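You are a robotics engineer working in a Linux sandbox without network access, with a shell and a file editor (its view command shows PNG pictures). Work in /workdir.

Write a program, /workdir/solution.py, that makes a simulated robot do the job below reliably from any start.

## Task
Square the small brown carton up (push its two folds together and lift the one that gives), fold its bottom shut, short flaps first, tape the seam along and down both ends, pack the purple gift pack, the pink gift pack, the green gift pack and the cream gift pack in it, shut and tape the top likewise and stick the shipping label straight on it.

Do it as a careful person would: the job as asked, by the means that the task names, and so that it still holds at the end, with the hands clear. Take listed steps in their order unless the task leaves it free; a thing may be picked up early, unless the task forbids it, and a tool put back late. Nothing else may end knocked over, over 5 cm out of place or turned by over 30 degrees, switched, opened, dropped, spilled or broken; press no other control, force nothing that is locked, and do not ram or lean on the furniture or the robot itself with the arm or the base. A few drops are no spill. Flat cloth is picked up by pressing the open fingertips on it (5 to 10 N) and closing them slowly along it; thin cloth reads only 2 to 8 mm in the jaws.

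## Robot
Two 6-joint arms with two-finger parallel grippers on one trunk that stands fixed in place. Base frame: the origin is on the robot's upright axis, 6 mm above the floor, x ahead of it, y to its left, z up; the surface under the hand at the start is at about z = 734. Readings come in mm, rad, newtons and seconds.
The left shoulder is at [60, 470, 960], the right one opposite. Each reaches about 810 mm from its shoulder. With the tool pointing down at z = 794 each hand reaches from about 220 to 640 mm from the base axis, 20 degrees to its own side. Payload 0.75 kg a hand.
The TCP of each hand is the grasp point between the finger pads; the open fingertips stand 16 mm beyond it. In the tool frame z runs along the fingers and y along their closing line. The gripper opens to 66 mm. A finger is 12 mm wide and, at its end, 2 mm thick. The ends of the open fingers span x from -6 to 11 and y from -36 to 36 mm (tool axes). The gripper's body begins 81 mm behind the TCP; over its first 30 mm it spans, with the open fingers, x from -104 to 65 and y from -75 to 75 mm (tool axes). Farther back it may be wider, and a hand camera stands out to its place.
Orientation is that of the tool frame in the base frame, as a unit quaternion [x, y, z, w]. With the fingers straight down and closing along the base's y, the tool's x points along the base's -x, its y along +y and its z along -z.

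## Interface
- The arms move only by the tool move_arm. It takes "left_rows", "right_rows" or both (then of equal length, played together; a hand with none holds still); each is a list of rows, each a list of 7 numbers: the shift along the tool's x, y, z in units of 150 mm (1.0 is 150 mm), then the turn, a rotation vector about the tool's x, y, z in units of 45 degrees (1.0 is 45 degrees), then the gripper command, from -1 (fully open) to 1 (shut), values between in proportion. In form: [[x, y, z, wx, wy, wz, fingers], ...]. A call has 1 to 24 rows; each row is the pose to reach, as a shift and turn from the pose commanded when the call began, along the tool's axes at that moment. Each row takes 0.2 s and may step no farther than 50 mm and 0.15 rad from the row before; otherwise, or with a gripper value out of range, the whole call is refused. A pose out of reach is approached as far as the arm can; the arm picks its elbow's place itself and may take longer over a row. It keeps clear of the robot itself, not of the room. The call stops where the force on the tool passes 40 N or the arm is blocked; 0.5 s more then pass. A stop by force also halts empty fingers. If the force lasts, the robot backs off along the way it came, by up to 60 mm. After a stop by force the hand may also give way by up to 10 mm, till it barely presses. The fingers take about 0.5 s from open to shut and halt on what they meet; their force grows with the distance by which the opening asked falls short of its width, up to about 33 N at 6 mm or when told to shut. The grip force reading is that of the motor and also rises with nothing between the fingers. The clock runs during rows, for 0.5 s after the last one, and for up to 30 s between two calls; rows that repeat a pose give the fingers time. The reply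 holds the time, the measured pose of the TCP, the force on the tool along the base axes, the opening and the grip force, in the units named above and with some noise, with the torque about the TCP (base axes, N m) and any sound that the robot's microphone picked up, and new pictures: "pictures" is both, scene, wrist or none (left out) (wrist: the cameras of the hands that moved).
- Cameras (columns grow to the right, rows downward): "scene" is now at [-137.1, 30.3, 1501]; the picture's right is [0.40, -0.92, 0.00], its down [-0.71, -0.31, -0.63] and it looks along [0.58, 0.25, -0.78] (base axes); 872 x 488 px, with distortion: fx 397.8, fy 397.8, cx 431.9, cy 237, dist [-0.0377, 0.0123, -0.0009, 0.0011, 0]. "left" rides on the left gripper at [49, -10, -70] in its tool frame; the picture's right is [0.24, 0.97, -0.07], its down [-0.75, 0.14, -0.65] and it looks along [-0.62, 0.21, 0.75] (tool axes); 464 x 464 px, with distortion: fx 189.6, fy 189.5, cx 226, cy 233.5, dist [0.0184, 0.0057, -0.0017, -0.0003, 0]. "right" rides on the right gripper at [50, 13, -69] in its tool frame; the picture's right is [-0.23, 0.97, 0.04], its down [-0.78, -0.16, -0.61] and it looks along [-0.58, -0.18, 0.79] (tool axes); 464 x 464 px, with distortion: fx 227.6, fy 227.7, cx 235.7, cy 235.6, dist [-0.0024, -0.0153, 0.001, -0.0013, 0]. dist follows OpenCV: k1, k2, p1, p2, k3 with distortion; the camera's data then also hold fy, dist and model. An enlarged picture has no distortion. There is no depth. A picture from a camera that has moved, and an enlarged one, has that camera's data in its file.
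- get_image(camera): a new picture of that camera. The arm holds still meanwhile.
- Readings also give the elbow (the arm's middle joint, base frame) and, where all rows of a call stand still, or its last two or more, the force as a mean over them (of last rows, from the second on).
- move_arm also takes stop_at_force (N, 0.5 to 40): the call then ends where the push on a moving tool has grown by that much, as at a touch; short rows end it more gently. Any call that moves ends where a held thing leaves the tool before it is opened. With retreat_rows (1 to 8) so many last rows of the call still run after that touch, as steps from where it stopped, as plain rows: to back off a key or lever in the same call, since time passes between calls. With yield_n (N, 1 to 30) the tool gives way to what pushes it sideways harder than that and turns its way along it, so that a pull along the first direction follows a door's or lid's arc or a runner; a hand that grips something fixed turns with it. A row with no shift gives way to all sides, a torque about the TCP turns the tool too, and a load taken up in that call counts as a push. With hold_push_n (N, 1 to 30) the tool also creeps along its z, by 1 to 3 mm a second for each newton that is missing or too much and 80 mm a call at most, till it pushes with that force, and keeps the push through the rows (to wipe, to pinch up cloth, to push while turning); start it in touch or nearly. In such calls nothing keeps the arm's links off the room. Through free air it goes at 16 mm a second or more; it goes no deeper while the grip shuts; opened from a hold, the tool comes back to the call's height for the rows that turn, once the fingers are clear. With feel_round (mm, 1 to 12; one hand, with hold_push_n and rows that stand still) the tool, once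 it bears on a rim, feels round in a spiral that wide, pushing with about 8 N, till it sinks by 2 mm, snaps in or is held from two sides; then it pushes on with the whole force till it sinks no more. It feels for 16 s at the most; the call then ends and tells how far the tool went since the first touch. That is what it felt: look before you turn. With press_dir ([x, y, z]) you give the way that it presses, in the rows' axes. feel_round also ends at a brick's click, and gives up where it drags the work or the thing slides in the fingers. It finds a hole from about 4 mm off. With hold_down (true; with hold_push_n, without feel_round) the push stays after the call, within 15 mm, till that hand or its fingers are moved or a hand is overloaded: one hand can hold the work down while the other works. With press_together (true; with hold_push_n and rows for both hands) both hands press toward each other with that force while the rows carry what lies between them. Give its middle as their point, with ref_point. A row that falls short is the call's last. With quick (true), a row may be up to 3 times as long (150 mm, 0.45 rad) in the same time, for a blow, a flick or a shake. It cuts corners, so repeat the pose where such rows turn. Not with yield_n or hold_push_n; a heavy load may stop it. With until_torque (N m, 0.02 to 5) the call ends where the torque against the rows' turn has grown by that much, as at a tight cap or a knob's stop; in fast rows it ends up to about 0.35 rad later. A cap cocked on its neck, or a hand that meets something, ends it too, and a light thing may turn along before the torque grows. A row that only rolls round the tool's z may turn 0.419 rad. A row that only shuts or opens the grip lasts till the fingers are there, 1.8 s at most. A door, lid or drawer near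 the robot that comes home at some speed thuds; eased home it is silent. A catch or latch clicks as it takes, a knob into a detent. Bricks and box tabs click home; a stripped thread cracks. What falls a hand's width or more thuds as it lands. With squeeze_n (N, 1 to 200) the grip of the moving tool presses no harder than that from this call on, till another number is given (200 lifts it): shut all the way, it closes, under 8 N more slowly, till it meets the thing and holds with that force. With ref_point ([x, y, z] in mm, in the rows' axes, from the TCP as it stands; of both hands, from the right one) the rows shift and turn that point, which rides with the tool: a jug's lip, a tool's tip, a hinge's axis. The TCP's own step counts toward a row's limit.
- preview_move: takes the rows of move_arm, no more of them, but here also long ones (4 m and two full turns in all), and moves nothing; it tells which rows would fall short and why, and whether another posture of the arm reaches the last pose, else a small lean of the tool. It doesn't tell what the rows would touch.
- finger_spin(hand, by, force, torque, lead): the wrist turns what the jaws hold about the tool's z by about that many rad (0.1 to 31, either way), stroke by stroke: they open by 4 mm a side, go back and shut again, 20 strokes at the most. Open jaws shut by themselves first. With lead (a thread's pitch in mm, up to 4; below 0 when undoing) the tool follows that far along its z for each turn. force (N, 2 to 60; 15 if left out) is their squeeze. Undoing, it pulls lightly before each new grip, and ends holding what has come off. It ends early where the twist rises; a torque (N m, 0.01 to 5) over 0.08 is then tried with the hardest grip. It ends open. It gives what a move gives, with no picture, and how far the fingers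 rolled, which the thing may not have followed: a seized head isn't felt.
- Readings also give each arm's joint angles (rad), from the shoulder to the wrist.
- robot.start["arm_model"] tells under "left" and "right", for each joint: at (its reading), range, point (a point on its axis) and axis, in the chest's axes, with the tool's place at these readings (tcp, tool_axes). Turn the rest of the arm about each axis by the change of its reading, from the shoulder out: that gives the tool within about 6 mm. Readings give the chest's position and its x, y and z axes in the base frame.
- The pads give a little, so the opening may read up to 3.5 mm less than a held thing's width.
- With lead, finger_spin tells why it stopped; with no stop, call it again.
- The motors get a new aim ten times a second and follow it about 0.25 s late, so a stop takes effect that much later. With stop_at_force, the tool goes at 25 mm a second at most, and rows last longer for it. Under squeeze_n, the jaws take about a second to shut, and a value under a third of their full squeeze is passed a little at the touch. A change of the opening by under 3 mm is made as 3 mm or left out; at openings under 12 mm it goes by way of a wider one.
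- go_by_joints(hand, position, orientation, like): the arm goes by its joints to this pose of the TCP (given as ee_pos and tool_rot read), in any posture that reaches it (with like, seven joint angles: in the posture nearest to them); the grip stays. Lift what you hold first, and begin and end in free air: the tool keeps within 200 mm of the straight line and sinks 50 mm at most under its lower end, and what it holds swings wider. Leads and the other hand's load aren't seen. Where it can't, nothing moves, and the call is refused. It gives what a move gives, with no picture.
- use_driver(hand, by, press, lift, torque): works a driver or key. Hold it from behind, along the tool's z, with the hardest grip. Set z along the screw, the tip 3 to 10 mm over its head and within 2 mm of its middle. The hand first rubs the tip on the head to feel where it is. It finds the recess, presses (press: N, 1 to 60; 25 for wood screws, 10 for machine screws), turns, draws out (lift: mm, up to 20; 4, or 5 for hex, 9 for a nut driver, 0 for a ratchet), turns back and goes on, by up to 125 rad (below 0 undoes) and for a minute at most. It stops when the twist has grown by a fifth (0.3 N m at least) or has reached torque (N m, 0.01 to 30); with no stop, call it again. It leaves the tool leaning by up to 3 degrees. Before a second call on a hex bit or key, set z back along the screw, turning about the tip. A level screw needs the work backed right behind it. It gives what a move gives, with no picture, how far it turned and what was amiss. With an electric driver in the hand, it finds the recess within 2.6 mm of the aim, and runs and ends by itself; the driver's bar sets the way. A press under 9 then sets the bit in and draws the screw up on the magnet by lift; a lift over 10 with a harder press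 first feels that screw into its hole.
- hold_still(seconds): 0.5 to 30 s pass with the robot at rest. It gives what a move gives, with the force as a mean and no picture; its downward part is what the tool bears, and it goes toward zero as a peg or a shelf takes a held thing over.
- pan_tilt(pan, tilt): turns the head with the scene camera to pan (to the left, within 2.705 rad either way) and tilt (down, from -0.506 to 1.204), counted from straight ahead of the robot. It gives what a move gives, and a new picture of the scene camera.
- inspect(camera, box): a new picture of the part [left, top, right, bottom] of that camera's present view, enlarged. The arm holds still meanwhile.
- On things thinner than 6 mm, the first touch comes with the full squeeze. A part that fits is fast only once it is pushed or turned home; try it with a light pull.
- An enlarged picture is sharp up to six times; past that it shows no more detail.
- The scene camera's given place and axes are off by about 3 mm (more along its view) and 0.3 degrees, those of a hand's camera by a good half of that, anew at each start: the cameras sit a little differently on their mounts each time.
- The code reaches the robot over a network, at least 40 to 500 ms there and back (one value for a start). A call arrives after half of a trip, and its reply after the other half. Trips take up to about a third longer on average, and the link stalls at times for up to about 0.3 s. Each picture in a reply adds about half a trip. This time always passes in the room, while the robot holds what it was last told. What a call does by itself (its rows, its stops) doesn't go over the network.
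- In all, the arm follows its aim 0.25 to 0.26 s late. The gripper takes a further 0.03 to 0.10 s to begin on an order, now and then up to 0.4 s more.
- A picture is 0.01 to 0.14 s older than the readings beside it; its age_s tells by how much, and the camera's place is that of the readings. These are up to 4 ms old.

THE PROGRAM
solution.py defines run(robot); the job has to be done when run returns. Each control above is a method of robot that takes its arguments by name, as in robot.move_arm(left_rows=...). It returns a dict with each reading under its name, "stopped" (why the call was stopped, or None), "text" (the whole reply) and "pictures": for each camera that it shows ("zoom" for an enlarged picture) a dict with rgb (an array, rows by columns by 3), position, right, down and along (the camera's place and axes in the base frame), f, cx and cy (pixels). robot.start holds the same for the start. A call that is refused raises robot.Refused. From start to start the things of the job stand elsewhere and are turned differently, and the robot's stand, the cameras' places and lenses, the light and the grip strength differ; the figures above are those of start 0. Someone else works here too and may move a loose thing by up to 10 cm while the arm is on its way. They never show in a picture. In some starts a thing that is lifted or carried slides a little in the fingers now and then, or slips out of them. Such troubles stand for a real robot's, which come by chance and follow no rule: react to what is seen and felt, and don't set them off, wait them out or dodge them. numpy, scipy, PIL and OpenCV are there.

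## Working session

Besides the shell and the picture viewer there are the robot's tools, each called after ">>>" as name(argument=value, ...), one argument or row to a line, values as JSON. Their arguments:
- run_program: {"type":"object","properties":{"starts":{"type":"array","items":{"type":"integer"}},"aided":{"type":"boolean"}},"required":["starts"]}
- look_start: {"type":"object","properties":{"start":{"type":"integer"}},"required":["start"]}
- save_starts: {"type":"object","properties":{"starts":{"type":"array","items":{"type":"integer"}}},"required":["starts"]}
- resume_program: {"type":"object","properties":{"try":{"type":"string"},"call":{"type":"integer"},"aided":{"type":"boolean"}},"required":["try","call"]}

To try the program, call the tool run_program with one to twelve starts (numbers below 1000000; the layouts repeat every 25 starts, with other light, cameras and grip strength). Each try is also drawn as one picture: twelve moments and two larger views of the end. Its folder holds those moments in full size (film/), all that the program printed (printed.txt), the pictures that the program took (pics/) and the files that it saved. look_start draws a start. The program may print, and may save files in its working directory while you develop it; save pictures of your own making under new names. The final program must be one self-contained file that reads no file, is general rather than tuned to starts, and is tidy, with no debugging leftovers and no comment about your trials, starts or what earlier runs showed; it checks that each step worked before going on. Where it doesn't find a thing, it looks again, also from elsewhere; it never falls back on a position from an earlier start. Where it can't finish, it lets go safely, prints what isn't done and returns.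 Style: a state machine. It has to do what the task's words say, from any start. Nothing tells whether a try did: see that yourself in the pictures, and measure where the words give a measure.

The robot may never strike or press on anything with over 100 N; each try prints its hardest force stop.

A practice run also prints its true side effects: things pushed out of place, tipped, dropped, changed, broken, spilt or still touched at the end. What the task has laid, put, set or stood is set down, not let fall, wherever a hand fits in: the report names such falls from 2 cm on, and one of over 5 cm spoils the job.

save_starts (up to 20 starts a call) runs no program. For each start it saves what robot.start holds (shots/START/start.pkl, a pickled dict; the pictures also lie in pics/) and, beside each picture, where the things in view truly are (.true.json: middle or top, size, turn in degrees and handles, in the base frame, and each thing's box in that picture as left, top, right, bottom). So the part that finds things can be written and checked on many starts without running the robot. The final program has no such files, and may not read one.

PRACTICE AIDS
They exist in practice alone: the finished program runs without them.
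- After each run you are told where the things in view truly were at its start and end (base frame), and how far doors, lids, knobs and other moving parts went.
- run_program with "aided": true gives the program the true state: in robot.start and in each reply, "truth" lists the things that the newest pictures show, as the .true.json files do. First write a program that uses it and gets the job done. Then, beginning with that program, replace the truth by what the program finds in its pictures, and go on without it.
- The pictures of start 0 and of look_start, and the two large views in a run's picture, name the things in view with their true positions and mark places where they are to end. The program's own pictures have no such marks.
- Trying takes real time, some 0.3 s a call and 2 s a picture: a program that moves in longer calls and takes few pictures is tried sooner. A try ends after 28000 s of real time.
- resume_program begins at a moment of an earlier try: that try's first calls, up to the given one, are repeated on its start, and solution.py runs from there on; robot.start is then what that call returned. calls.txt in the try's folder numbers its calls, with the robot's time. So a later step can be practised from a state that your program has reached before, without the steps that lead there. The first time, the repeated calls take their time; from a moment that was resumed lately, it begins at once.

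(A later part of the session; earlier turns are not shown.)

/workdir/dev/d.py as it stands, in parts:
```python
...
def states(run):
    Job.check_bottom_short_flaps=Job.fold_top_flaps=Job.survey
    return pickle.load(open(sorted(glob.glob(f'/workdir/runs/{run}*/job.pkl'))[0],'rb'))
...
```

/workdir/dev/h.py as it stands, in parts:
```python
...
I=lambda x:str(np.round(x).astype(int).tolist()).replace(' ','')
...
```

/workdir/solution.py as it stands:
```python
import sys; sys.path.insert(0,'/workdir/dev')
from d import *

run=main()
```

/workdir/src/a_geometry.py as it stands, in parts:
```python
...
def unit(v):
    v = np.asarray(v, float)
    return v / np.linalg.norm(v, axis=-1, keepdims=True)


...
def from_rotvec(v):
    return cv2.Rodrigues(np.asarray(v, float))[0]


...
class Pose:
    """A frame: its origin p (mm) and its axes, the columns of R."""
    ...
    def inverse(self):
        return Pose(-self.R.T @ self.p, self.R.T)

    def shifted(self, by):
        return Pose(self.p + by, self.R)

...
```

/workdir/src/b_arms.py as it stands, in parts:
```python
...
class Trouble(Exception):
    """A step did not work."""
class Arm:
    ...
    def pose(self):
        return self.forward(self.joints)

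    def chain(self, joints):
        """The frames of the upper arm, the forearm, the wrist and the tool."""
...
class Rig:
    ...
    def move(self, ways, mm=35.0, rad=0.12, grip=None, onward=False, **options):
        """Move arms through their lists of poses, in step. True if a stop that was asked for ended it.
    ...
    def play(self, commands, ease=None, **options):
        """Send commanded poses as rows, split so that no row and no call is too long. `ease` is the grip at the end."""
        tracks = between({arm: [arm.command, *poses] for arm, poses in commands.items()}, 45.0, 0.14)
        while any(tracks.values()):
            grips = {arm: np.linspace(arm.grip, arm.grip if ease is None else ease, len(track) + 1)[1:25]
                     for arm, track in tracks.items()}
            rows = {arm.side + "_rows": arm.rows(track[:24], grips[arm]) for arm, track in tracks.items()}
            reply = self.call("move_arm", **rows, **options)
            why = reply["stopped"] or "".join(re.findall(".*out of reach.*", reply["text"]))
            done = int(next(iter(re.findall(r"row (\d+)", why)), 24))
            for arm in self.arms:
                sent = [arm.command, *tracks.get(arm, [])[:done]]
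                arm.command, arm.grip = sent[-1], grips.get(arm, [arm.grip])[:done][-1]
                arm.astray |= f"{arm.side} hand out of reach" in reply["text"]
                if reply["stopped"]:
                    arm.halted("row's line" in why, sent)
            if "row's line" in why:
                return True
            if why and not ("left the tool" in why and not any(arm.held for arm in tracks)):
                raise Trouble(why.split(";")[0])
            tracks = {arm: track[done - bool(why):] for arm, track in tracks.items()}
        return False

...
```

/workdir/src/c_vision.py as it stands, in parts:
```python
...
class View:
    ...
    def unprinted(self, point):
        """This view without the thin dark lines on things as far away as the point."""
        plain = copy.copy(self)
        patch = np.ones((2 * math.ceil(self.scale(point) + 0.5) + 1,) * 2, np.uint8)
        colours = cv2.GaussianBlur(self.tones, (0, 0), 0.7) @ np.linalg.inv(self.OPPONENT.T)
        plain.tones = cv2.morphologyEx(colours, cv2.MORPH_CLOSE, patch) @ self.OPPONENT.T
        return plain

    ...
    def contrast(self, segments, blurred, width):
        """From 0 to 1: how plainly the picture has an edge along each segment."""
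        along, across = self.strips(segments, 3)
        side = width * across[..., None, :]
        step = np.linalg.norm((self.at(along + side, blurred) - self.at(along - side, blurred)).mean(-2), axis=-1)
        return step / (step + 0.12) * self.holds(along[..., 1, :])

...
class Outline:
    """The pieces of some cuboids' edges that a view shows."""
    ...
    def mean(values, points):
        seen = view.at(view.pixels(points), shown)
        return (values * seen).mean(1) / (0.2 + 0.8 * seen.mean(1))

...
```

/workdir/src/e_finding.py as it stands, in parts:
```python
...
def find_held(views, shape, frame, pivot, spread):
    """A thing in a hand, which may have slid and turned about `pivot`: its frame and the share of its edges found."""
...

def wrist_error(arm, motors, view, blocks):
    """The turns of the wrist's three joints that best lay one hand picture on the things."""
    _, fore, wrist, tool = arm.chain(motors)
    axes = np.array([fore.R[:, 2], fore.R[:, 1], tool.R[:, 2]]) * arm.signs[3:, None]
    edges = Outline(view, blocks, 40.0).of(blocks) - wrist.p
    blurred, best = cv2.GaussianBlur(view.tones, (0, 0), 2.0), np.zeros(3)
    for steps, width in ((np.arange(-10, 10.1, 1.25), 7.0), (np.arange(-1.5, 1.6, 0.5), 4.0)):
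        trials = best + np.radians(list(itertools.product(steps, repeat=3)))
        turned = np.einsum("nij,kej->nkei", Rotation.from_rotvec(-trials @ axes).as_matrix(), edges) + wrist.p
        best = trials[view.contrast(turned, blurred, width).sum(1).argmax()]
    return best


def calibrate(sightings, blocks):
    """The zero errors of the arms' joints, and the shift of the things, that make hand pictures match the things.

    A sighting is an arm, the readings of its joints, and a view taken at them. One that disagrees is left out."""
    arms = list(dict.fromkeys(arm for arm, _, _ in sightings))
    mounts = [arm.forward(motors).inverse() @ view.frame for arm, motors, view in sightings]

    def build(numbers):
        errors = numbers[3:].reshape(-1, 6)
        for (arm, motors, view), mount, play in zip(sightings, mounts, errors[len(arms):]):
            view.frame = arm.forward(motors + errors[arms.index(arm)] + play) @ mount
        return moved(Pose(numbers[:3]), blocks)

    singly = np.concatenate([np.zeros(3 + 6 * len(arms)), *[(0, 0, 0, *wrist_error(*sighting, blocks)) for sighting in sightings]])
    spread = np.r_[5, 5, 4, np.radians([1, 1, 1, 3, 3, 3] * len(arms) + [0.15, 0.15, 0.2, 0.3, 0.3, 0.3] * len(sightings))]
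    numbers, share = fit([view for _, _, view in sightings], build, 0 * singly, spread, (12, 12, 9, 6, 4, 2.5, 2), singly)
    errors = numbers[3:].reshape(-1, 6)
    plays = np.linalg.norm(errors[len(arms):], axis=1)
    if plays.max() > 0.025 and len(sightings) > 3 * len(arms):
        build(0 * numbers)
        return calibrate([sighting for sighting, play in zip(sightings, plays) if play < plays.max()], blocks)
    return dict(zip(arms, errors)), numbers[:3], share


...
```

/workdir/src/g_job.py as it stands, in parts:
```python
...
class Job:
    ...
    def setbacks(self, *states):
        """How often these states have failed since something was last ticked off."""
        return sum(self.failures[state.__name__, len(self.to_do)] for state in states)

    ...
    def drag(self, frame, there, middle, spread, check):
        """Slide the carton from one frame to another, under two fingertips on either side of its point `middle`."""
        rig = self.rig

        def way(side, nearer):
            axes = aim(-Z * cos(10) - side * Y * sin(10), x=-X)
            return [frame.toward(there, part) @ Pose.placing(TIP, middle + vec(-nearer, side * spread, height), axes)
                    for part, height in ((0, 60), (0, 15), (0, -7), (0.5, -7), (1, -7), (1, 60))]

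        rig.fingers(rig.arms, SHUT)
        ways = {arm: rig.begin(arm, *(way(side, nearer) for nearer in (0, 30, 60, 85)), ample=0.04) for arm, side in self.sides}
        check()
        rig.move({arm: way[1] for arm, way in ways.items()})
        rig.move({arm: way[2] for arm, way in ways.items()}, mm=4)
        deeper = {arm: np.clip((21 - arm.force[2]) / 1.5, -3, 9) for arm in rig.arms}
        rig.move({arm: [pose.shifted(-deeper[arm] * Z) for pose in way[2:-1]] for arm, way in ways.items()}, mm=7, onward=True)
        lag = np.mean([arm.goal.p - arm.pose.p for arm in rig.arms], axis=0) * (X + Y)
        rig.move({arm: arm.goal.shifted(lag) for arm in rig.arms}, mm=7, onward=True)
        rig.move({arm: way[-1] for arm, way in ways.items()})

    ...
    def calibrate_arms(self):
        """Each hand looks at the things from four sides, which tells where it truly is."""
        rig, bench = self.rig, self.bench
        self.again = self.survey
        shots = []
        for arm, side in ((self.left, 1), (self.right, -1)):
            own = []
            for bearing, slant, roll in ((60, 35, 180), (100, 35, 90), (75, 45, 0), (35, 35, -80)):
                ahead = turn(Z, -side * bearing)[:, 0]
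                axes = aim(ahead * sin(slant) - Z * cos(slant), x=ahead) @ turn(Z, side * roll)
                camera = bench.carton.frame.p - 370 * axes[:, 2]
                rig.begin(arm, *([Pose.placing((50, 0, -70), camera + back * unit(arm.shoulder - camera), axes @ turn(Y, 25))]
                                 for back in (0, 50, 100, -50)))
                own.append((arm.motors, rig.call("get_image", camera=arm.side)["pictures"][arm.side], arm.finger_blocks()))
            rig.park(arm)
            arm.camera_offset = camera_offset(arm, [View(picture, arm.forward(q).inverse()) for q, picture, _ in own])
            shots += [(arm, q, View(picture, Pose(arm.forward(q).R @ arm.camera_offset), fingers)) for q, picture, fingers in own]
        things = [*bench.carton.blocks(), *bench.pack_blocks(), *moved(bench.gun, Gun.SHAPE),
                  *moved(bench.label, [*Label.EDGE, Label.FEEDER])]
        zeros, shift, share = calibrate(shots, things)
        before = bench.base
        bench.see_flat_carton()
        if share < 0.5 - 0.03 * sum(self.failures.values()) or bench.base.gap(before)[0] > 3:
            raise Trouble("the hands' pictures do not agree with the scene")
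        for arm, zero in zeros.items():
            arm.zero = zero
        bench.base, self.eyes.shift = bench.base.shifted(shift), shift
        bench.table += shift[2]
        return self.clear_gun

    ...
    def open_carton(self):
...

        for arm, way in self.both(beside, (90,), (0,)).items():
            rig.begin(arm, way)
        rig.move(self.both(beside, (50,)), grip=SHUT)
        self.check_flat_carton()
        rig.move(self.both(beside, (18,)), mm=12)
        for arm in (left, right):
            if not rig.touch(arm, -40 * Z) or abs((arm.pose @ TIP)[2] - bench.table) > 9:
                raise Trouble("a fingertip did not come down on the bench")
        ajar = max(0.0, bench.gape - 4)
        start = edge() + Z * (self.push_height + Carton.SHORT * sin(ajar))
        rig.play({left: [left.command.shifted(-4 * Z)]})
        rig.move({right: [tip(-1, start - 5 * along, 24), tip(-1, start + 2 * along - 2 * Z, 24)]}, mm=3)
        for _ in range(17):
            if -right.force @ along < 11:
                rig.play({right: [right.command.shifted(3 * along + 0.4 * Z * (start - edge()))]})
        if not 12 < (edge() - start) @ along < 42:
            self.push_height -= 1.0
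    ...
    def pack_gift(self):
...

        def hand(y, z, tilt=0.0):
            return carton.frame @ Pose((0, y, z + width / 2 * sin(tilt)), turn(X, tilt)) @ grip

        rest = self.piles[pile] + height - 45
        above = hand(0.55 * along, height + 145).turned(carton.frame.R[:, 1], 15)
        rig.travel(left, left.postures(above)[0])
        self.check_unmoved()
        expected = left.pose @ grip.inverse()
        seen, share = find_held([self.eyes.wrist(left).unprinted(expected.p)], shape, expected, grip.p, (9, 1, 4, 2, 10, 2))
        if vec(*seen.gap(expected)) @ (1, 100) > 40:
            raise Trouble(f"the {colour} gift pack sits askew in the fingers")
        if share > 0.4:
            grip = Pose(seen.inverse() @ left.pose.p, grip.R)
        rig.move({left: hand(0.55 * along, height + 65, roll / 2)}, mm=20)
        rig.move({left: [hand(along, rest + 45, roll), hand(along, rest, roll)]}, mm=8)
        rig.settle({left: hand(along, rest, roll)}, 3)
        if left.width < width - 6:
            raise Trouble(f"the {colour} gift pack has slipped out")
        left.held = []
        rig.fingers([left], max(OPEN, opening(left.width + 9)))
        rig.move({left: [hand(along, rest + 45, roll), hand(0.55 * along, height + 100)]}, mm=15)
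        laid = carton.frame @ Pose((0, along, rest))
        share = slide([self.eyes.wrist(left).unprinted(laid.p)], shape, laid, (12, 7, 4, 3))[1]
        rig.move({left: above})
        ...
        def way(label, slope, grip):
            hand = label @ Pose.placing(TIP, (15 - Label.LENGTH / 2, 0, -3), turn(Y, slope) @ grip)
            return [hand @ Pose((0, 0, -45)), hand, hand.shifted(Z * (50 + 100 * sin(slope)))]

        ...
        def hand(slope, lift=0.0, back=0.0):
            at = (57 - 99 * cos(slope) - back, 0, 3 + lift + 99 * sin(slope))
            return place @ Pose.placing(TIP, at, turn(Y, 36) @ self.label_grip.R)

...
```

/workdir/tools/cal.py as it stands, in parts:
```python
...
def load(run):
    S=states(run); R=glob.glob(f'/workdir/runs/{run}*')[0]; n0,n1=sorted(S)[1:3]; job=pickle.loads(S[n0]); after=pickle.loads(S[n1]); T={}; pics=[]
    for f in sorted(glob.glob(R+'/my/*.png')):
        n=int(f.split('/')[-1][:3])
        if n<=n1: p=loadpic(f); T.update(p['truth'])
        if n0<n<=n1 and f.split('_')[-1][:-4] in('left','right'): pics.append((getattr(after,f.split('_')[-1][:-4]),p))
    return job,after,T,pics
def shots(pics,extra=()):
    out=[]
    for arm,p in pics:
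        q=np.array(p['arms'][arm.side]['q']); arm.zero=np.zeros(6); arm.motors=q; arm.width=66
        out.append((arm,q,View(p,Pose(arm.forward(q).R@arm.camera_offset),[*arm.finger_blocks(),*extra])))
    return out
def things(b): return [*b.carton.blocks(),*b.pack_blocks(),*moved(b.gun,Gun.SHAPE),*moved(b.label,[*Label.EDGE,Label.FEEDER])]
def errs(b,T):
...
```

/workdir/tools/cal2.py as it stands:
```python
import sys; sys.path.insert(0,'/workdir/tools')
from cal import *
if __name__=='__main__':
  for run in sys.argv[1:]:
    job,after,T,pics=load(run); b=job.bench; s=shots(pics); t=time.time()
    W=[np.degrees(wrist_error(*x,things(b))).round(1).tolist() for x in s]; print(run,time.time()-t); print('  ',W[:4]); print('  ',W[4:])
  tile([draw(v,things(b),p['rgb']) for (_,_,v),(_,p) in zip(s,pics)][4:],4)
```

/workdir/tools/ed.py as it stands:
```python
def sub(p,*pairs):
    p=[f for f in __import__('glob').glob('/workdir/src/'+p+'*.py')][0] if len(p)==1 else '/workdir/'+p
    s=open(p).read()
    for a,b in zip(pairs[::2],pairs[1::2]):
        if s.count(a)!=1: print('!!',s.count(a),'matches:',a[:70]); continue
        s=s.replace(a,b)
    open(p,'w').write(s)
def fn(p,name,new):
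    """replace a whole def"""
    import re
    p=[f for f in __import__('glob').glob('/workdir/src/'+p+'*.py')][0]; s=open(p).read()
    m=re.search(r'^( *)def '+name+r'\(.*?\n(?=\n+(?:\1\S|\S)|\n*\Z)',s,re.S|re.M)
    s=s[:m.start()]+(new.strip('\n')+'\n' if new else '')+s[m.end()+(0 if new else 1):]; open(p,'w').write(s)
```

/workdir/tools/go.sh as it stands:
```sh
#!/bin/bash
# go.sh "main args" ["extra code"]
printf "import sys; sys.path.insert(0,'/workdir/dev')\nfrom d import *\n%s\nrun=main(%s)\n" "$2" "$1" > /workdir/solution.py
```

```bash
cd /workdir && sed -i 's/^def things(b): return/def things(b):\n    b.packs={c:p if isinstance(p,Pack) else Pack(p,b.pack_size) for c,p in b.packs.items()}\n    return/' tools/cal.py && python3 tools/cal2.py 123_start17 129_start43 134_start76 134_start67
```

```text
123_start17 4.660515546798706
   [[1.2, 0.0, -2.0], [1.5, 0.0, -3.0], [2.0, 0.0, -2.0], [1.8, 0.8, -2.2]]
   [[7.5, -2.0, 2.8], [10.2, -4.2, 0.5], [11.5, -5.0, 0.3], [10.0, -0.8, 2.0]]
129_start43 4.652667999267578
   [[0.8, 0.5, 1.8], [2.0, -0.5, 2.0], [1.8, -1.8, 2.5], [2.0, 0.5, 0.0]]
   [[0.8, -1.8, -1.8], [-4.8, -10.5, -8.2], [-0.5, -1.2, 0.2], [1.2, -2.0, -1.8]]
134_start76 4.354702949523926
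   [[2.5, -2.5, 3.2], [3.2, -2.5, 2.5], [4.2, -2.5, 1.5], [3.2, -1.8, 3.0]]
   [[-1.8, 1.2, -1.8], [-1.2, 1.2, -2.5], [-1.8, 1.8, -1.5], [-2.5, 1.2, -1.2]]
134_start67 4.672942161560059
   [[0.5, 0.0, -0.8], [1.2, -0.8, -1.2], [2.8, -0.8, -3.5], [1.2, 1.2, -2.0]]
   [[7.5, -3.2, 3.0], [3.0, 6.2, 7.8], [-10.0, 0.5, 8.2], [9.5, -0.2, 1.0]]
```

View /workdir/v/a.png

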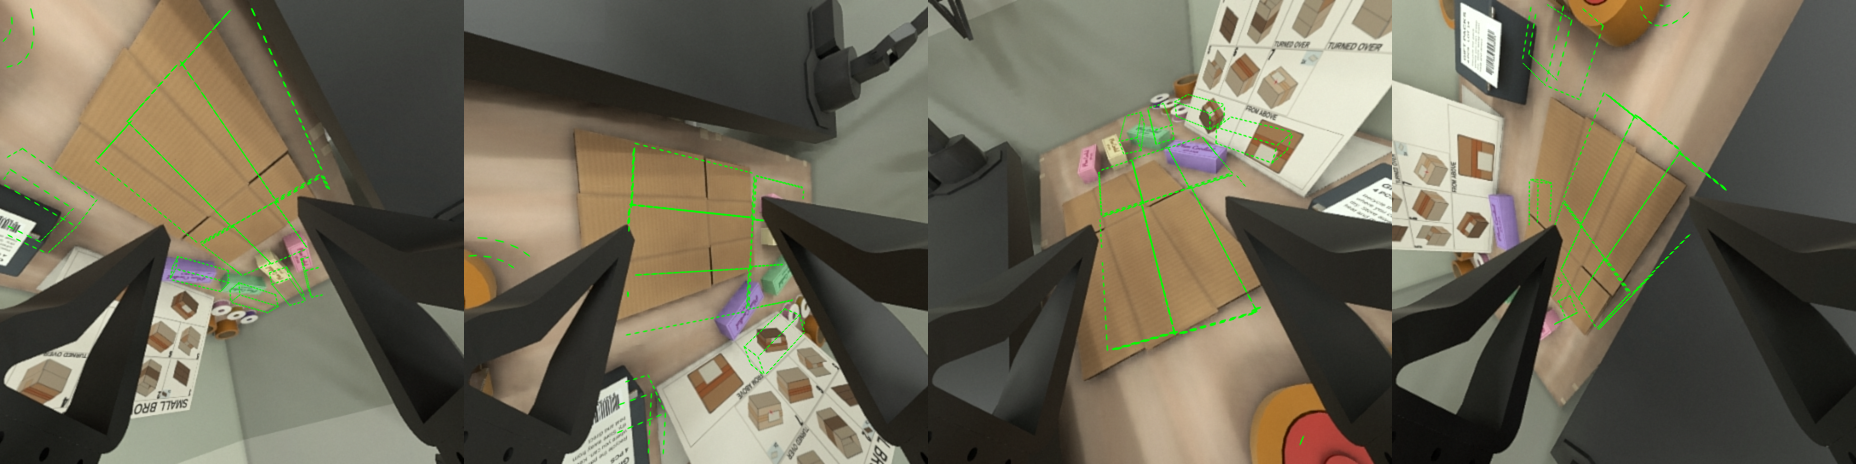

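```bash
cd /workdir/tools && python3 - <<'E'
from ed import *
fn('e','wrist_error','''
def wrist_errors(sightings, blocks):
    """For each sighting of one arm, the turns of the wrist's three joints that lay it on the things; they nearly agree."""
    def scores(sighting, trials, width):
        arm, motors, view = sighting
        _, fore, wrist, tool = arm.chain(motors)
        axes = np.array([fore.R[:, 2], fore.R[:, 1], tool.R[:, 2]]) * arm.signs[3:, None]
        edges = Outline(view, blocks, 40.0).of(blocks) - wrist.p
        blurred, turns = cv2.GaussianBlur(view.tones, (0, 0), 2.0), Rotation.from_rotvec(trials @ axes).as_matrix()
        return np.concatenate([view.contrast(edges @ some[:, None] + wrist.p, blurred, width).mean(1) for some in np.array_split(turns, 20)])

    coarse, fine = (np.radians(list(itertools.product(step * np.arange(-n, n + 1), repeat=3))) for n, step in ((12, 1.25), (3, 0.5)))
    each = np.array([scores(sighting, coarse, 7.0) for sighting in sightings])
    nearly = sum(ndimage.maximum_filter(each.reshape(-1, 25, 25, 25), (1, size, size, size)) for size in (3, 5))
    near = np.abs(coarse - coarse[nearly.sum(0).argmax()]).max(1) < 0.05
    trials = coarse[(each * near).argmax(1)][:, None] + fine
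    return [own[scores(sighting, own, 4.0).argmax()] for sighting, own in zip(sightings, trials)]
''')
sub('e','''    singly = np.concatenate([np.zeros(3 + 6 * len(arms)), *[(0, 0, 0, *wrist_error(*sighting, blocks)) for sighting in sightings]])
''','''    turns = [error for arm in arms for error in wrist_errors([sighting for sighting in sightings if sighting[0] is arm], blocks)]
    singly = np.concatenate([np.zeros(3 + 6 * len(arms)), *[(0, 0, 0, *error) for error in turns]])
''')
E
cd ..; sed -n '/def survey/,/def calibrate_arms/p' src/g_job.py; cat > tools/cal2.py <<'E'
import sys; sys.path.insert(0,'/workdir/tools')
from cal import *
import h
if __name__=='__main__':
  f=h.wrist_errors; W=[]
  def g(*a): r=f(*a); W.append(np.degrees(r)); return r
  h.wrist_errors=g
  for run in sys.argv[1:]:
    job,after,T,pics=load(run); b=job.bench; old=[np.degrees(a.zero) for a in pickle.loads(states(run)[sorted(states(run))[2]]).rig.arms]; s=shots(pics); t=time.time(); W.clear()
    z,shift,share=calibrate(s,things(b)); print(run,f'{time.time()-t:.0f}s {share:.2f}',I(shift),len(W),'spread',[np.ptp(w,axis=0).max().round(1).item() for w in W[:2]],'change',[np.abs(np.degrees(v)-o).max().round(1).item() for v,o in zip(z.values(),old)],np.degrees(list(z.values())[1]),flush=True)
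E
(OMP_NUM_THREADS=1 python3 tools/cal2.py 134_start67 123_start17 129_start43 134_start{76,57,64,66,68,71,72,73,74} > /tmp/c1 2>&1 &) ; OMP_NUM_THREADS=1 python3 tools/cal2.py 134_start{75,77} 133_start{53,54,55,56,58,59,60,61,62,63,65} > /tmp/c2 2>&1; sleep 5; cat /tmp/c1 /tmp/c2
```

```text
    def survey(self):
        bench = self.bench
        for arm in self.rig.arms:
            self.rig.move({arm: arm.pose.shifted(Z * max(0.0, 950 - arm.pose.p[2]))}, grip=OPEN)
            self.rig.park(arm)
        bench.table = bench.USUAL_HEIGHT
        bench.white = white_tone(self.eyes.scene(Eyes.AHEAD), bench.table)
        bench.see_all(measure_table=True)
        return self.calibrate_arms

    def calibrate_arms(self):
134_start67 15s 0.67 [-2,-4,0] 2 spread [2.8, 6.0] change [0.6, 6.4] [-3.  -1.8  1.5 10.2 -2.5 -1.9]
123_start17 14s 0.68 [4,0,-3] 2 spread [1.0, 5.0] change [0.0, 0.0] [-3.2 -1.9  1.8 10.2 -2.4 -1.8]
129_start43 14s 0.60 [2,3,5] 2 spread [2.5, 2.0] change [0.0, 0.1] [ 0.2  0.4 -0.6  0.4 -1.3 -1.4]
134_start76 13s 0.63 [-5,-3,-3] 2 spread [1.8, 1.2] change [0.0, 0.0] [ 0.1  1.  -0.7 -2.   1.5 -1.7]
134_start57 14s 0.66 [3,-1,-9] 2 spread [2.0, 1.5] change [0.0, 0.0] [-0.2  1.3 -1.3 -1.5  1.9 -1.3]
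134_start64 15s 0.71 [-1,-1,-1] 2 spread [1.2, 3.8] change [0.0, 0.0] [ 1.  -0.6  0.8 -0.9 -1.8  1. ]
134_start66 15s 0.68 [6,5,1] 2 spread [1.0, 5.0] change [0.0, 0.0] [ 0.3 -0.7  0.8 -1.1 -1.3 -2.5]
134_start68 15s 0.61 [1,-1,1] 2 spread [2.2, 1.5] change [0.0, 0.0] [ 0.2  0.1 -0.4  0.5 -1.4 -1.1]
134_start71 14s 0.67 [-2,-9,-2] 2 spread [1.2, 3.5] change [0.0, 0.0] [ 0.6  0.1  0.1 -2.4  0.4  0.7]
134_start72 15s 0.62 [0,5,5] 2 spread [1.2, 1.8] change [0.0, 0.0] [ 0.2  0.1 -0.5  0.9 -0.7  5.5]
134_start73 14s 0.68 [-4,2,1] 2 spread [1.8, 3.0] change [0.0, 0.0] [-0.9  1.1 -1.3  0.8  2.5 -1. ]
134_start74 15s 0.62 [-2,0,-2] 2 spread [1.0, 1.2] change [0.0, 0.0] [ 0.3  0.5 -0.5 -1.3  0.8 -2.8]
134_start75 15s 0.65 [2,-3,-8] 2 spread [2.5, 3.8] change [0.0, 0.0] [ 1.1  0.3 -0.6 -3.4 -1.1  0.8]
134_start77 14s 0.66 [6,-4,-1] 2 spread [4.8, 2.5] change [0.0, 0.0] [-0.3  0.7 -0.9  0.4  0.6 -0.6]
133_start53 14s 0.73 [1,-2,-3] 2 spread [1.0, 2.5] change [0.0, 0.0] [ 1.   0.9 -0.9 -2.9 -0.2 -2.3]
133_start54 14s 0.68 [0,0,-1] 2 spread [0.7, 3.8] change [0.0, 0.0] [-1.7  1.  -1.3  3.9  2.   0.1]
133_start55 13s 0.68 [-4,5,3] 2 spread [2.0, 2.8] change [0.0, 0.0] [-0.6  0.4 -0.8  1.8 -0.1  0.6]
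133_start56 14s 0.65 [0,-1,0] 2 spread [3.5, 2.2] change [0.0, 0.0] [ 0.9  1.  -0.9 -2.1 -1.8 -0. ]
133_start58 14s 0.71 [8,5,-5] 2 spread [1.8, 2.0] change [0.0, 0.0] [-1.5 -0.2 -0.   4.2 -0.6  1. ]
133_start59 15s 0.66 [1,2,6] 2 spread [4.2, 2.2] change [0.1, 0.0] [ 0.8  1.6 -2.  -1.3  1.8  4.6]
133_start60 17s 0.67 [4,-6,-6] 2 spread [1.2, 1.5] change [0.0, 0.0] [-0.6 -0.  -0.4  1.1 -0.9  5. ]
133_start61 15s 0.70 [7,3,-1] 2 spread [3.7, 1.5] change [0.0, 0.0] [-0.3  1.  -1.   0.4 -0.1 -1.5]
133_start62 16s 0.64 [6,-3,1] 2 spread [1.8, 2.5] change [0.0, 0.0] [-0.7  0.2 -0.2  1.2 -0.5 -0.5]
133_start63 13s 0.72 [4,-4,9] 2 spread [2.5, 2.0] change [0.0, 0.0] [-0.8 -0.7  0.3  1.9 -0.2  2.2]
133_start65 16s 0.68 [-3,1,0] 2 spread [1.0, 2.0] change [0.0, 0.0] [-0.9  0.1 -0.3  1.3  1.5  1. ]
```

```bash
cd /workdir && for s in 57 64 66 68 71 72 73 74 75 77; do echo -n "$s: "; grep -E " L(102|104) " runs/134_start$s/full.txt | tail -n +3 | sed -E 's/ w[0-9.]+ s[0-9]+ q\[[^]]*\]//g; s/move_arm //' | tr '\n' ' '; echo; done
cd tools && python3 - <<'E'
from ed import *
sub('g','''        deeper = {arm: np.clip((21 - arm.force[2]) / 1.5, -3, 9) for arm in rig.arms}
''','''        outward = {arm: unit(way[4].p - way[2].p + Z) @ unit(way[3].p - arm.shoulder) for arm, way in ways.items()}
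        deeper = {arm: np.clip((21 - arm.force[2]) / 2.5, -2, 7) - 2 * outward[arm] for arm in rig.arms}
''','''        expected = left.pose @ grip.inverse()
        seen, share = find_held([self.eyes.wrist(left).unprinted(expected.p)], shape, expected, grip.p, (9, 1, 4, 2, 10, 2))
        if vec(*seen.gap(expected)) @ (1, 100) > 40:
            raise Trouble(f"the {colour} gift pack sits askew in the fingers")
        if share > 0.4:
            grip = Pose(seen.inverse() @ left.pose.p, grip.R)
        rig.move({left: hand(0.55 * along, height + 65, roll / 2)}, mm=20)
        rig.move({left: [hand(along, rest + 45, roll), hand(along, rest, roll)]}, mm=8)
''','''        rig.move({left: hand(0.55 * along, height + 75)}, mm=20)
        expected = left.pose @ grip.inverse()
        seen, share = find_held([self.eyes.wrist(left).unprinted(expected.p)], shape, expected, grip.p, (6, 1, 4, 2, 10, 2))
        askew = vec(*seen.gap(expected)) @ (1, 100) > 40
        if askew and self.setbacks(self.pack_gift) < 1 + (share > 0.7):
            raise Trouble(f"the {colour} gift pack sits askew in the fingers")
        if share > 0.4 and not askew:
            grip = Pose(seen.inverse() @ left.pose.p, grip.R)
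        rig.move({left: [hand(0.55 * along, height + 65, roll / 2), hand(along, rest + 45, roll), hand(along, rest, roll)]}, mm=8)
''','''        bench.base, self.eyes.shift = bench.base.shifted(shift), shift
''','''        bench.base, self.eyes.shift = bench.base.shifted(shift), self.eyes.shift + shift
''','''                raise Trouble("a fingertip did not come down on the bench")
''','''                self.again = self.survey if self.setbacks(self.open_carton) == 1 else self.check_opened
                raise Trouble("a fingertip did not come down on the bench")
''')
E
cd ..; sed -n '/def clear_gun/,/def move_aside/p' src/g_job.py; grep -n "gun_home" src/g_job.py
```

```text
57: #473 L102 l p[416,86,859] F[0,3,18] r p[353,-49,855] F[0,-1,17] #474 L104 l p[382,158,860] F[8,-5,6] r p[395,12,854] F[-9,-12,8] 
64: #506 L102 l p[413,77,847] F[1,1,16] r p[348,-59,853] F[-6,-8,17] #507 L104 l p[381,159,849] F[8,-6,4] r p[396,13,854] F[-11,-13,14] 
66: #488 L102 l p[413,80,860] F[1,1,17] r p[353,-57,863] F[-1,-5,20] #489 L104 l p[379,157,861] F[7,-6,4] r p[396,12,864] F[-10,-12,10] 
68: #472 L102 l p[414,80,856] F[-4,6,11] r p[350,-55,857] F[-3,-4,16] #473 L104 l p[383,160,856] F[10,-2,8] r p[398,12,857] F[-12,-18,12] 
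71: #476 L102 l p[414,79,867] F[-1,1,11] r p[351,-57,870] F[-2,-3,19] #477 L104 l p[382,159,868] F[9,-3,5] r p[397,12,869] F[-2,-4,13] 
72: #468 L102 l p[415,79,862] F[0,2,18] r p[351,-56,864] F[-2,-5,19] #469 L104 l p[382,159,863] F[10,-5,5] r p[396,12,864] F[-11,-15,10] 
73: #90 L102 l p[338,192,760] F[-5,10,26] r p[336,-133,760] F[-4,-5,20] #91 L104 l p[330,181,761] F[-2,8,8] r p[333,-142,761] F[6,5,4] #509 L102 l p[418,85,856] F[-2,5,20] r p[352,-50,851] F[-1,-2,15] #510 L104 l p[380,158,856] F[8,-6,5] r p[396,12,850] F[-10,-14,10] 
74: #491 L102 l p[414,78,859] F[1,1,16] r p[353,-57,860] F[-2,-2,17] #492 L104 l p[380,160,861] F[8,-6,5] r p[396,13,860] F[-11,-12,10] 
75: #469 L102 l p[414,79,852] F[-1,1,11] r p[351,-57,855] F[-2,-4,18] #470 L104 l p[383,159,853] F[7,-4,7] r p[397,12,855] F[-11,-14,11] 
77: #90 L102 l p[347,198,756] F[-4,5,13] r p[321,-122,758] F[-2,-1,3] #91 L104 l p[337,180,757] F[5,4,9] r p[310,-136,759] F[5,2,5] #493 L102 l p[414,81,851] F[-1,4,20] r p[351,-55,850] F[-2,-4,18] #494 L104 l p[380,159,851] F[7,-4,4] r p[398,13,849] F[-10,-13,10] 
    def clear_gun(self):
        """Lay the tape gun farther off until its last use, if it would cramp the right hand."""
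        bench = self.bench

        def cramping():
            bench.see_gun()
            return distances(vec(*self.BOTTOM_UP[:2], bench.gun.p[2])[None], moved(bench.gun, Gun.BULK)).min() < 158

        if cramping():
            self.grasp_gun()
            liked = self.gun_home.shifted(-130 * Y)
            self.gun_place = bench.roomiest(liked, [liked.shifted(by) for by in grid(50, 30, 10)], lattice(Gun.BULK), ample=30)
            self.lay_gun_down()
            self.rig.park(self.right)
            if cramping():
                raise Trouble("the tape gun did not get out of the way")
        return self.clear_packs

    def clear_packs(self):
        """Move aside any pack that would cramp the work on the carton, or lie out of sight behind it."""
        bench = self.bench
        bench.see_all()
        upright = Carton(level(*self.UPRIGHT[:2], bench.table + Carton.LID, self.UPRIGHT[2]), upper=(0, 0, -28, -28)).blocks()
        for colour in sorted(bench.packs, key=lambda c: bench.packs[c].top.p[1]):
            pack = bench.packs[colour].blocks()
            cramping = distances(self.opening_place() @ self.OPENING_ROOM, pack).min() < 6 or distances(lattice(pack), upright).min() < 90
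            if cramping or self.eyes.wide.sees(lattice(pack), upright).mean() < 0.6:
                self.move_aside(colour)
        return self.place_carton

    def move_aside(self, colour):
20:        self.gun_home = self.gun_place = self.gun_grip = self.label_grip = self.way_back = None
181:            liked = self.gun_home.shifted(-130 * Y)
547:        self.gun_home, self.gun_place = self.gun_home or gun, self.gun_place or gun
635:            self.gun_place = self.gun_home
```

```bash
cd /workdir && python3 tools/dry2.py 3 2>&1 | tail -3 | cut -c1-200
tools/go.sh ""
```

```text
3 360 at/[380,90,0]/:17 take_gun/r/swing: gz/tak/:0.59 gz/lay/:0.03 gz/put/:0.6 check_gun_back/r/swing: at/[395,-25,65]/:48 flip_carton/l/swing: flip_carton/r/swing: check_flipped/l/swing: check_flipp
```

>>> run_program(
  starts=[67,76,78,79,80,81,82,83,84,85,86,87],
)

```text
start 67: the program ran to its end; ended at 1176 s after 563 calls; force stops 0; side effects: none; picture: runs/135_start67/film.png
truly, at the start (base frame, mm): small brown carton middle [374.0, 85.0, 743.0], turned -96.0 degrees; purple gift pack middle [583.0, 94.0, 760.0], turned -70.0 degrees; small brown carton inside top [329.0, 90.0, 830.0], turned -96.0 degrees; pink gift pack middle [375.0, 318.0, 760.0], turned 69.0 degrees; green gift pack middle [561.0, 289.0, 760.0], turned -74.0 degrees; cream gift pack middle [454.0, 310.0, 760.0], turned -102.0 degrees; shipping label middle [578.0, -245.0, 817.0], turned -96.0 degrees; small brown carton back wall middle [355.0, -84.0, 753.0], turned to 178.0 degrees (shut 90.0, open 0.0); small brown carton back bottom flap middle [261.0, -74.0, 753.0], turned to 0.0 degrees (shut 90.0, open 0.0); small brown carton back top flap middle [448.0,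 -95.0, 753.0], turned to 0.0 degrees (shut 90.0, open 0.0); small brown carton front bottom flap middle [280.0, 95.0, 743.0], turned to 0.0 degrees (shut 90.0, open 0.0); small brown carton left wall middle [378.0, 120.0, 750.0], turned to 2.0 degrees (shut 90.0, open 0.0); small brown carton front top flap middle [467.0, 74.0, 743.0], turned to 0.0 degrees (shut 90.0, open 0.0); small brown carton left bottom flap middle [288.0, 130.0, 750.0], turned to 0.0 degrees (shut 90.0, open 0.0); small brown carton left top flap middle [467.0, 109.0, 750.0], turned to 0.0 degrees (shut 90.0, open 0.0); red tape gun middle [353.0, -382.0, 770.0], turned 37.0 degrees
truly, at the end (base frame, mm): small brown carton middle [393.0, -6.0, 794.0], turned -176.0 degrees; purple gift pack middle [324.0, 77.0, 767.0], turned -86.0 degrees; green gift pack middle [312.0, 82.0, 805.0], turned -86.0 degrees; cream gift pack middle [380.0, 82.0, 801.0], turned -87.0 degrees; shipping label middle [381.0, 41.0, 847.0], turned -87.0 degrees; red tape gun middle [355.0, -382.0, 770.0], turned 37.0 degrees; white liner pad middle [387.0, -687.0, 754.0], turned -90.0 degrees; small brown carton back wall middle [380.0, 167.0, 794.0], turned to 90.9 degrees (shut 90.0, open 0.0); small brown carton back top flap middle [383.0, 124.0, 844.0], turned to 90.1 degrees (shut 90.0, open 0.0)
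truly, parts that move: small brown carton back wall turns from 90 (shut) to 0 (open) degrees: 178 at the start, 45.9 to 178 on the way, 90.9 at the end; small brown carton back bottom flap turns from 90 (shut) to 0 (open) degrees: 0 at the start, 0 to 90.1 on the way, 90 at the end; small brown carton back top flap turns from 90 (shut) to 0 (open) degrees: 0 at the start, -48.4 to 90.2 on the way, 90.1 at the end; small brown carton front bottom flap turns from 90 (shut) to 0 (open) degrees: 0 at the start, -0.1 to 90.3 on the way, 90 at the end; small brown carton left wall turns from 90 (shut) to 0 (open) degrees: 2 at the start, 2 to 134.1 on the way, 89.1 at the end; small brown carton front top flap turns from 90 (shut) to 0 (open) degrees: 0 at the start, -49.7 to 90.3 on the way, 90.1 at the end; small brown carton left bottom flap turns from 90 (shut) to 0 (open) degrees: 0 at the start, -1.2 to 162.1 on the way, 89.7 at the end; small brown carton left top flap turns from 90 (shut) to 0 (open) degrees: 0 at the start, 0 to 161.1 on the way, 89.9 at the end

start 76: the program ran to its end; ended at 1043 s after 510 calls; force stops 0; side effects: none; picture: runs/135_start76/film.png
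truly, at the start (base frame, mm): small brown carton middle [378.0, 60.0, 737.0], turned -99.0 degrees; purple gift pack middle [364.0, 347.0, 752.0], turned -127.0 degrees; small brown carton inside top [334.0, 67.0, 824.0], turned -99.0 degrees; pink gift pack middle [479.0, 327.0, 752.0], turned -82.0 degrees; green gift pack middle [597.0, 325.0, 752.0], turned -115.0 degrees; cream gift pack middle [710.0, 328.0, 752.0], turned -96.0 degrees; shipping label middle [672.0, -265.0, 811.0], turned -93.0 degrees; small brown carton back bottom flap middle [260.0, -94.0, 747.0], turned to 0.0 degrees (shut 90.0, open 0.0); small brown carton back wall middle [352.0, -108.0, 747.0], turned to 178.0 degrees (shut 90.0, open 0.0); small brown carton front bottom flap middle [285.0, 74.0, 737.0], turned to 0.0 degrees (shut 90.0, open 0.0); small brown carton left bottom flap middle [294.0, 108.0, 744.0], turned to 0.0 degrees (shut 90.0, open 0.0); small brown carton left wall middle [383.0, 95.0, 744.0], turned to 2.0 degrees (shut 90.0, open 0.0); small brown carton back top flap middle [445.0, -122.0, 747.0], turned to 0.0 degrees (shut 90.0, open 0.0); small brown carton front top flap middle [471.0, 46.0, 737.0], turned to 0.0 degrees (shut 90.0, open 0.0); small brown carton left top flap middle [472.0, 81.0, 744.0], turned to 0.0 degrees (shut 90.0, open 0.0)
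truly, at the end (base frame, mm): small brown carton middle [395.0, 0.0, 788.0], turned -176.0 degrees; purple gift pack middle [329.0, 81.0, 759.0], turned -86.0 degrees; small brown carton inside top [389.0, 87.0, 743.0], turned -176.0 degrees; pink gift pack middle [391.0, 90.0, 755.0], turned -87.0 degrees; green gift pack middle [315.0, 93.0, 791.0], turned -86.0 degrees; cream gift pack middle [382.0, 99.0, 788.0], turned -88.0 degrees; shipping label middle [389.0, 47.0, 841.0], turned -86.0 degrees; red tape gun middle [450.0, -439.0, 765.0], turned 4.0 degrees; small brown carton back wall middle [384.0, 173.0, 788.0], turned to 89.7 degrees (shut 90.0, open 0.0); small brown carton back top flap middle [387.0, 130.0, 839.0], turned to 90.1 degrees (shut 90.0, open 0.0)
truly, parts that move: small brown carton back bottom flap turns from 90 (shut) to 0 (open) degrees: 0 at the start, 0 to 90.2 on the way, 90 at the end; small brown carton back wall turns from 90 (shut) to 0 (open) degrees: 178 at the start, 45 to 178 on the way, 89.7 at the end; small brown carton front bottom flap turns from 90 (shut) to 0 (open) degrees: 0 at the start, 0 to 90.4 on the way, 90 at the end; small brown carton left bottom flap turns from 90 (shut) to 0 (open) degrees: 0 at the start, -1.6 to 163.8 on the way, 89.7 at the end; small brown carton left wall turns from 90 (shut) to 0 (open) degrees: 2 at the start, 2 to 135 on the way, 90.3 at the end; small brown carton back top flap turns from 90 (shut) to 0 (open) degrees: 0 at the start, -36.3 to 90.2 on the way, 90.1 at the end; small brown carton front top flap turns from 90 (shut) to 0 (open) degrees: 0 at the start, -37 to 90.3 on the way, 90.2 at the end; small brown carton left top flap turns from 90 (shut) to 0 (open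) degrees: 0 at the start, 0 to 158.4 on the way, 89.9 at the end

start 78: the program ran to its end; ended at 1291 s after 540 calls; force stops 0; side effects: none; picture: runs/135_start78/film.png
truly, at the start (base frame, mm): small brown carton middle [440.0, 53.0, 743.0], turned -102.0 degrees; purple gift pack middle [334.0, 389.0, 758.0], turned -87.0 degrees; small brown carton inside top [396.0, 62.0, 830.0], turned -102.0 degrees; pink gift pack middle [662.0, 221.0, 758.0], turned -79.0 degrees; green gift pack middle [549.0, 341.0, 758.0], turned -75.0 degrees; cream gift pack middle [423.0, 346.0, 758.0], turned -83.0 degrees; shipping label middle [712.0, -182.0, 817.0], turned -94.0 degrees; small brown carton back bottom flap middle [314.0, -94.0, 753.0], turned to 0.0 degrees (shut 90.0, open 0.0); small brown carton front bottom flap middle [348.0, 73.0, 743.0], turned to 0.0 degrees (shut 90.0, open 0.0); small brown carton left bottom flap middle [359.0, 106.0, 750.0], turned to 0.0 degrees (shut 90.0, open 0.0); small brown carton back wall middle [405.0, -113.0, 753.0], turned to 178.0 degrees (shut 90.0, open 0.0); small brown carton left wall middle [447.0, 88.0, 750.0], turned to 2.0 degrees (shut 90.0, open 0.0); small brown carton back top flap middle [497.0, -132.0, 753.0], turned to 0.0 degrees (shut 90.0, open 0.0); small brown carton front top flap middle [532.0, 34.0, 743.0], turned to 0.0 degrees (shut 90.0, open 0.0); small brown carton left top flap middle [535.0, 69.0, 750.0], turned to 0.0 degrees (shut 90.0, open 0.0); red tape gun middle [481.0, -341.0, 770.0], turned 18.0 degrees
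truly, at the end (base frame, mm): small brown carton middle [396.0, 3.0, 794.0], turned -174.0 degrees; purple gift pack middle [326.0, 85.0, 765.0], turned -82.0 degrees; pink gift pack middle [385.0, 92.0, 761.0], turned -86.0 degrees; green gift pack middle [315.0, 85.0, 798.0], turned -84.0 degrees; cream gift pack middle [380.0, 91.0, 794.0], turned -84.0 degrees; shipping label middle [387.0, 51.0, 846.0], turned -85.0 degrees; red tape gun middle [487.0, -340.0, 770.0], turned 18.0 degrees; small brown carton back wall middle [374.0, 175.0, 794.0], turned to 91.6 degrees (shut 90.0, open 0.0); small brown carton back top flap middle [378.0, 132.0, 844.0], turned to 90.1 degrees (shut 90.0, open 0.0)
truly, parts that move: small brown carton back bottom flap turns from 90 (shut) to 0 (open) degrees: 0 at the start, 0 to 90.3 on the way, 90 at the end; small brown carton front bottom flap turns from 90 (shut) to 0 (open) degrees: 0 at the start, -0.5 to 90.4 on the way, 90 at the end; small brown carton left bottom flap turns from 90 (shut) to 0 (open) degrees: 0 at the start, -2.1 to 163.8 on the way, 90 at the end; small brown carton back wall turns from 90 (shut) to 0 (open) degrees: 178 at the start, 46 to 178 on the way, 91.6 at the end; small brown carton left wall turns from 90 (shut) to 0 (open) degrees: 2 at the start, 2 to 134 on the way, 88.4 at the end; small brown carton back top flap turns from 90 (shut) to 0 (open) degrees: 0 at the start, -48.6 to 90.2 on the way, 90.1 at the end; small brown carton front top flap turns from 90 (shut) to 0 (open) degrees: 0 at the start, -48.6 to 90.3 on the way, 90.1 at the end; small brown carton left top flap turns from 90 (shut) to 0 (open) degrees: 0 at the start, 0 to 161.1 on the way, 89.9 at the end

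start 79: the program ran to its end; ended at 1188 s after 534 calls; force stops 0; side effects: none; picture: runs/135_start79/film.png
truly, at the start (base frame, mm): small brown carton middle [349.0, 58.0, 746.0], turned -74.0 degrees; purple gift pack middle [294.0, 342.0, 760.0], turned -81.0 degrees; small brown carton inside top [306.0, 46.0, 833.0], turned -74.0 degrees; pink gift pack middle [384.0, 307.0, 760.0], turned -93.0 degrees; green gift pack middle [514.0, 172.0, 760.0], turned -79.0 degrees; cream gift pack middle [592.0, 332.0, 760.0], turned -57.0 degrees; shipping label middle [596.0, -272.0, 819.0], turned -73.0 degrees; small brown carton back bottom flap middle [306.0, -131.0, 756.0], turned to 0.0 degrees (shut 90.0, open 0.0); small brown carton front bottom flap middle [259.0, 32.0, 746.0], turned to 0.0 degrees (shut 90.0, open 0.0); small brown carton left bottom flap middle [253.0, 67.0, 753.0], turned to 0.0 degrees (shut 90.0, open 0.0); small brown carton back wall middle [396.0, -105.0, 756.0], turned to 178.0 degrees (shut 90.0, open 0.0); gold ribbon reel middle [671.0, 396.0, 755.0], turned -109.0 degrees; small brown carton left wall middle [339.0, 92.0, 753.0], turned to 2.0 degrees (shut 90.0, open 0.0); small brown carton left top flap middle [426.0, 117.0, 753.0], turned to 0.0 degrees (shut 90.0, open 0.0); small brown carton back top flap middle [486.0, -79.0, 756.0], turned to 0.0 degrees (shut 90.0, open 0.0); small brown carton front top flap middle [439.0, 84.0, 746.0], turned to 0.0 degrees (shut 90.0, open 0.0)
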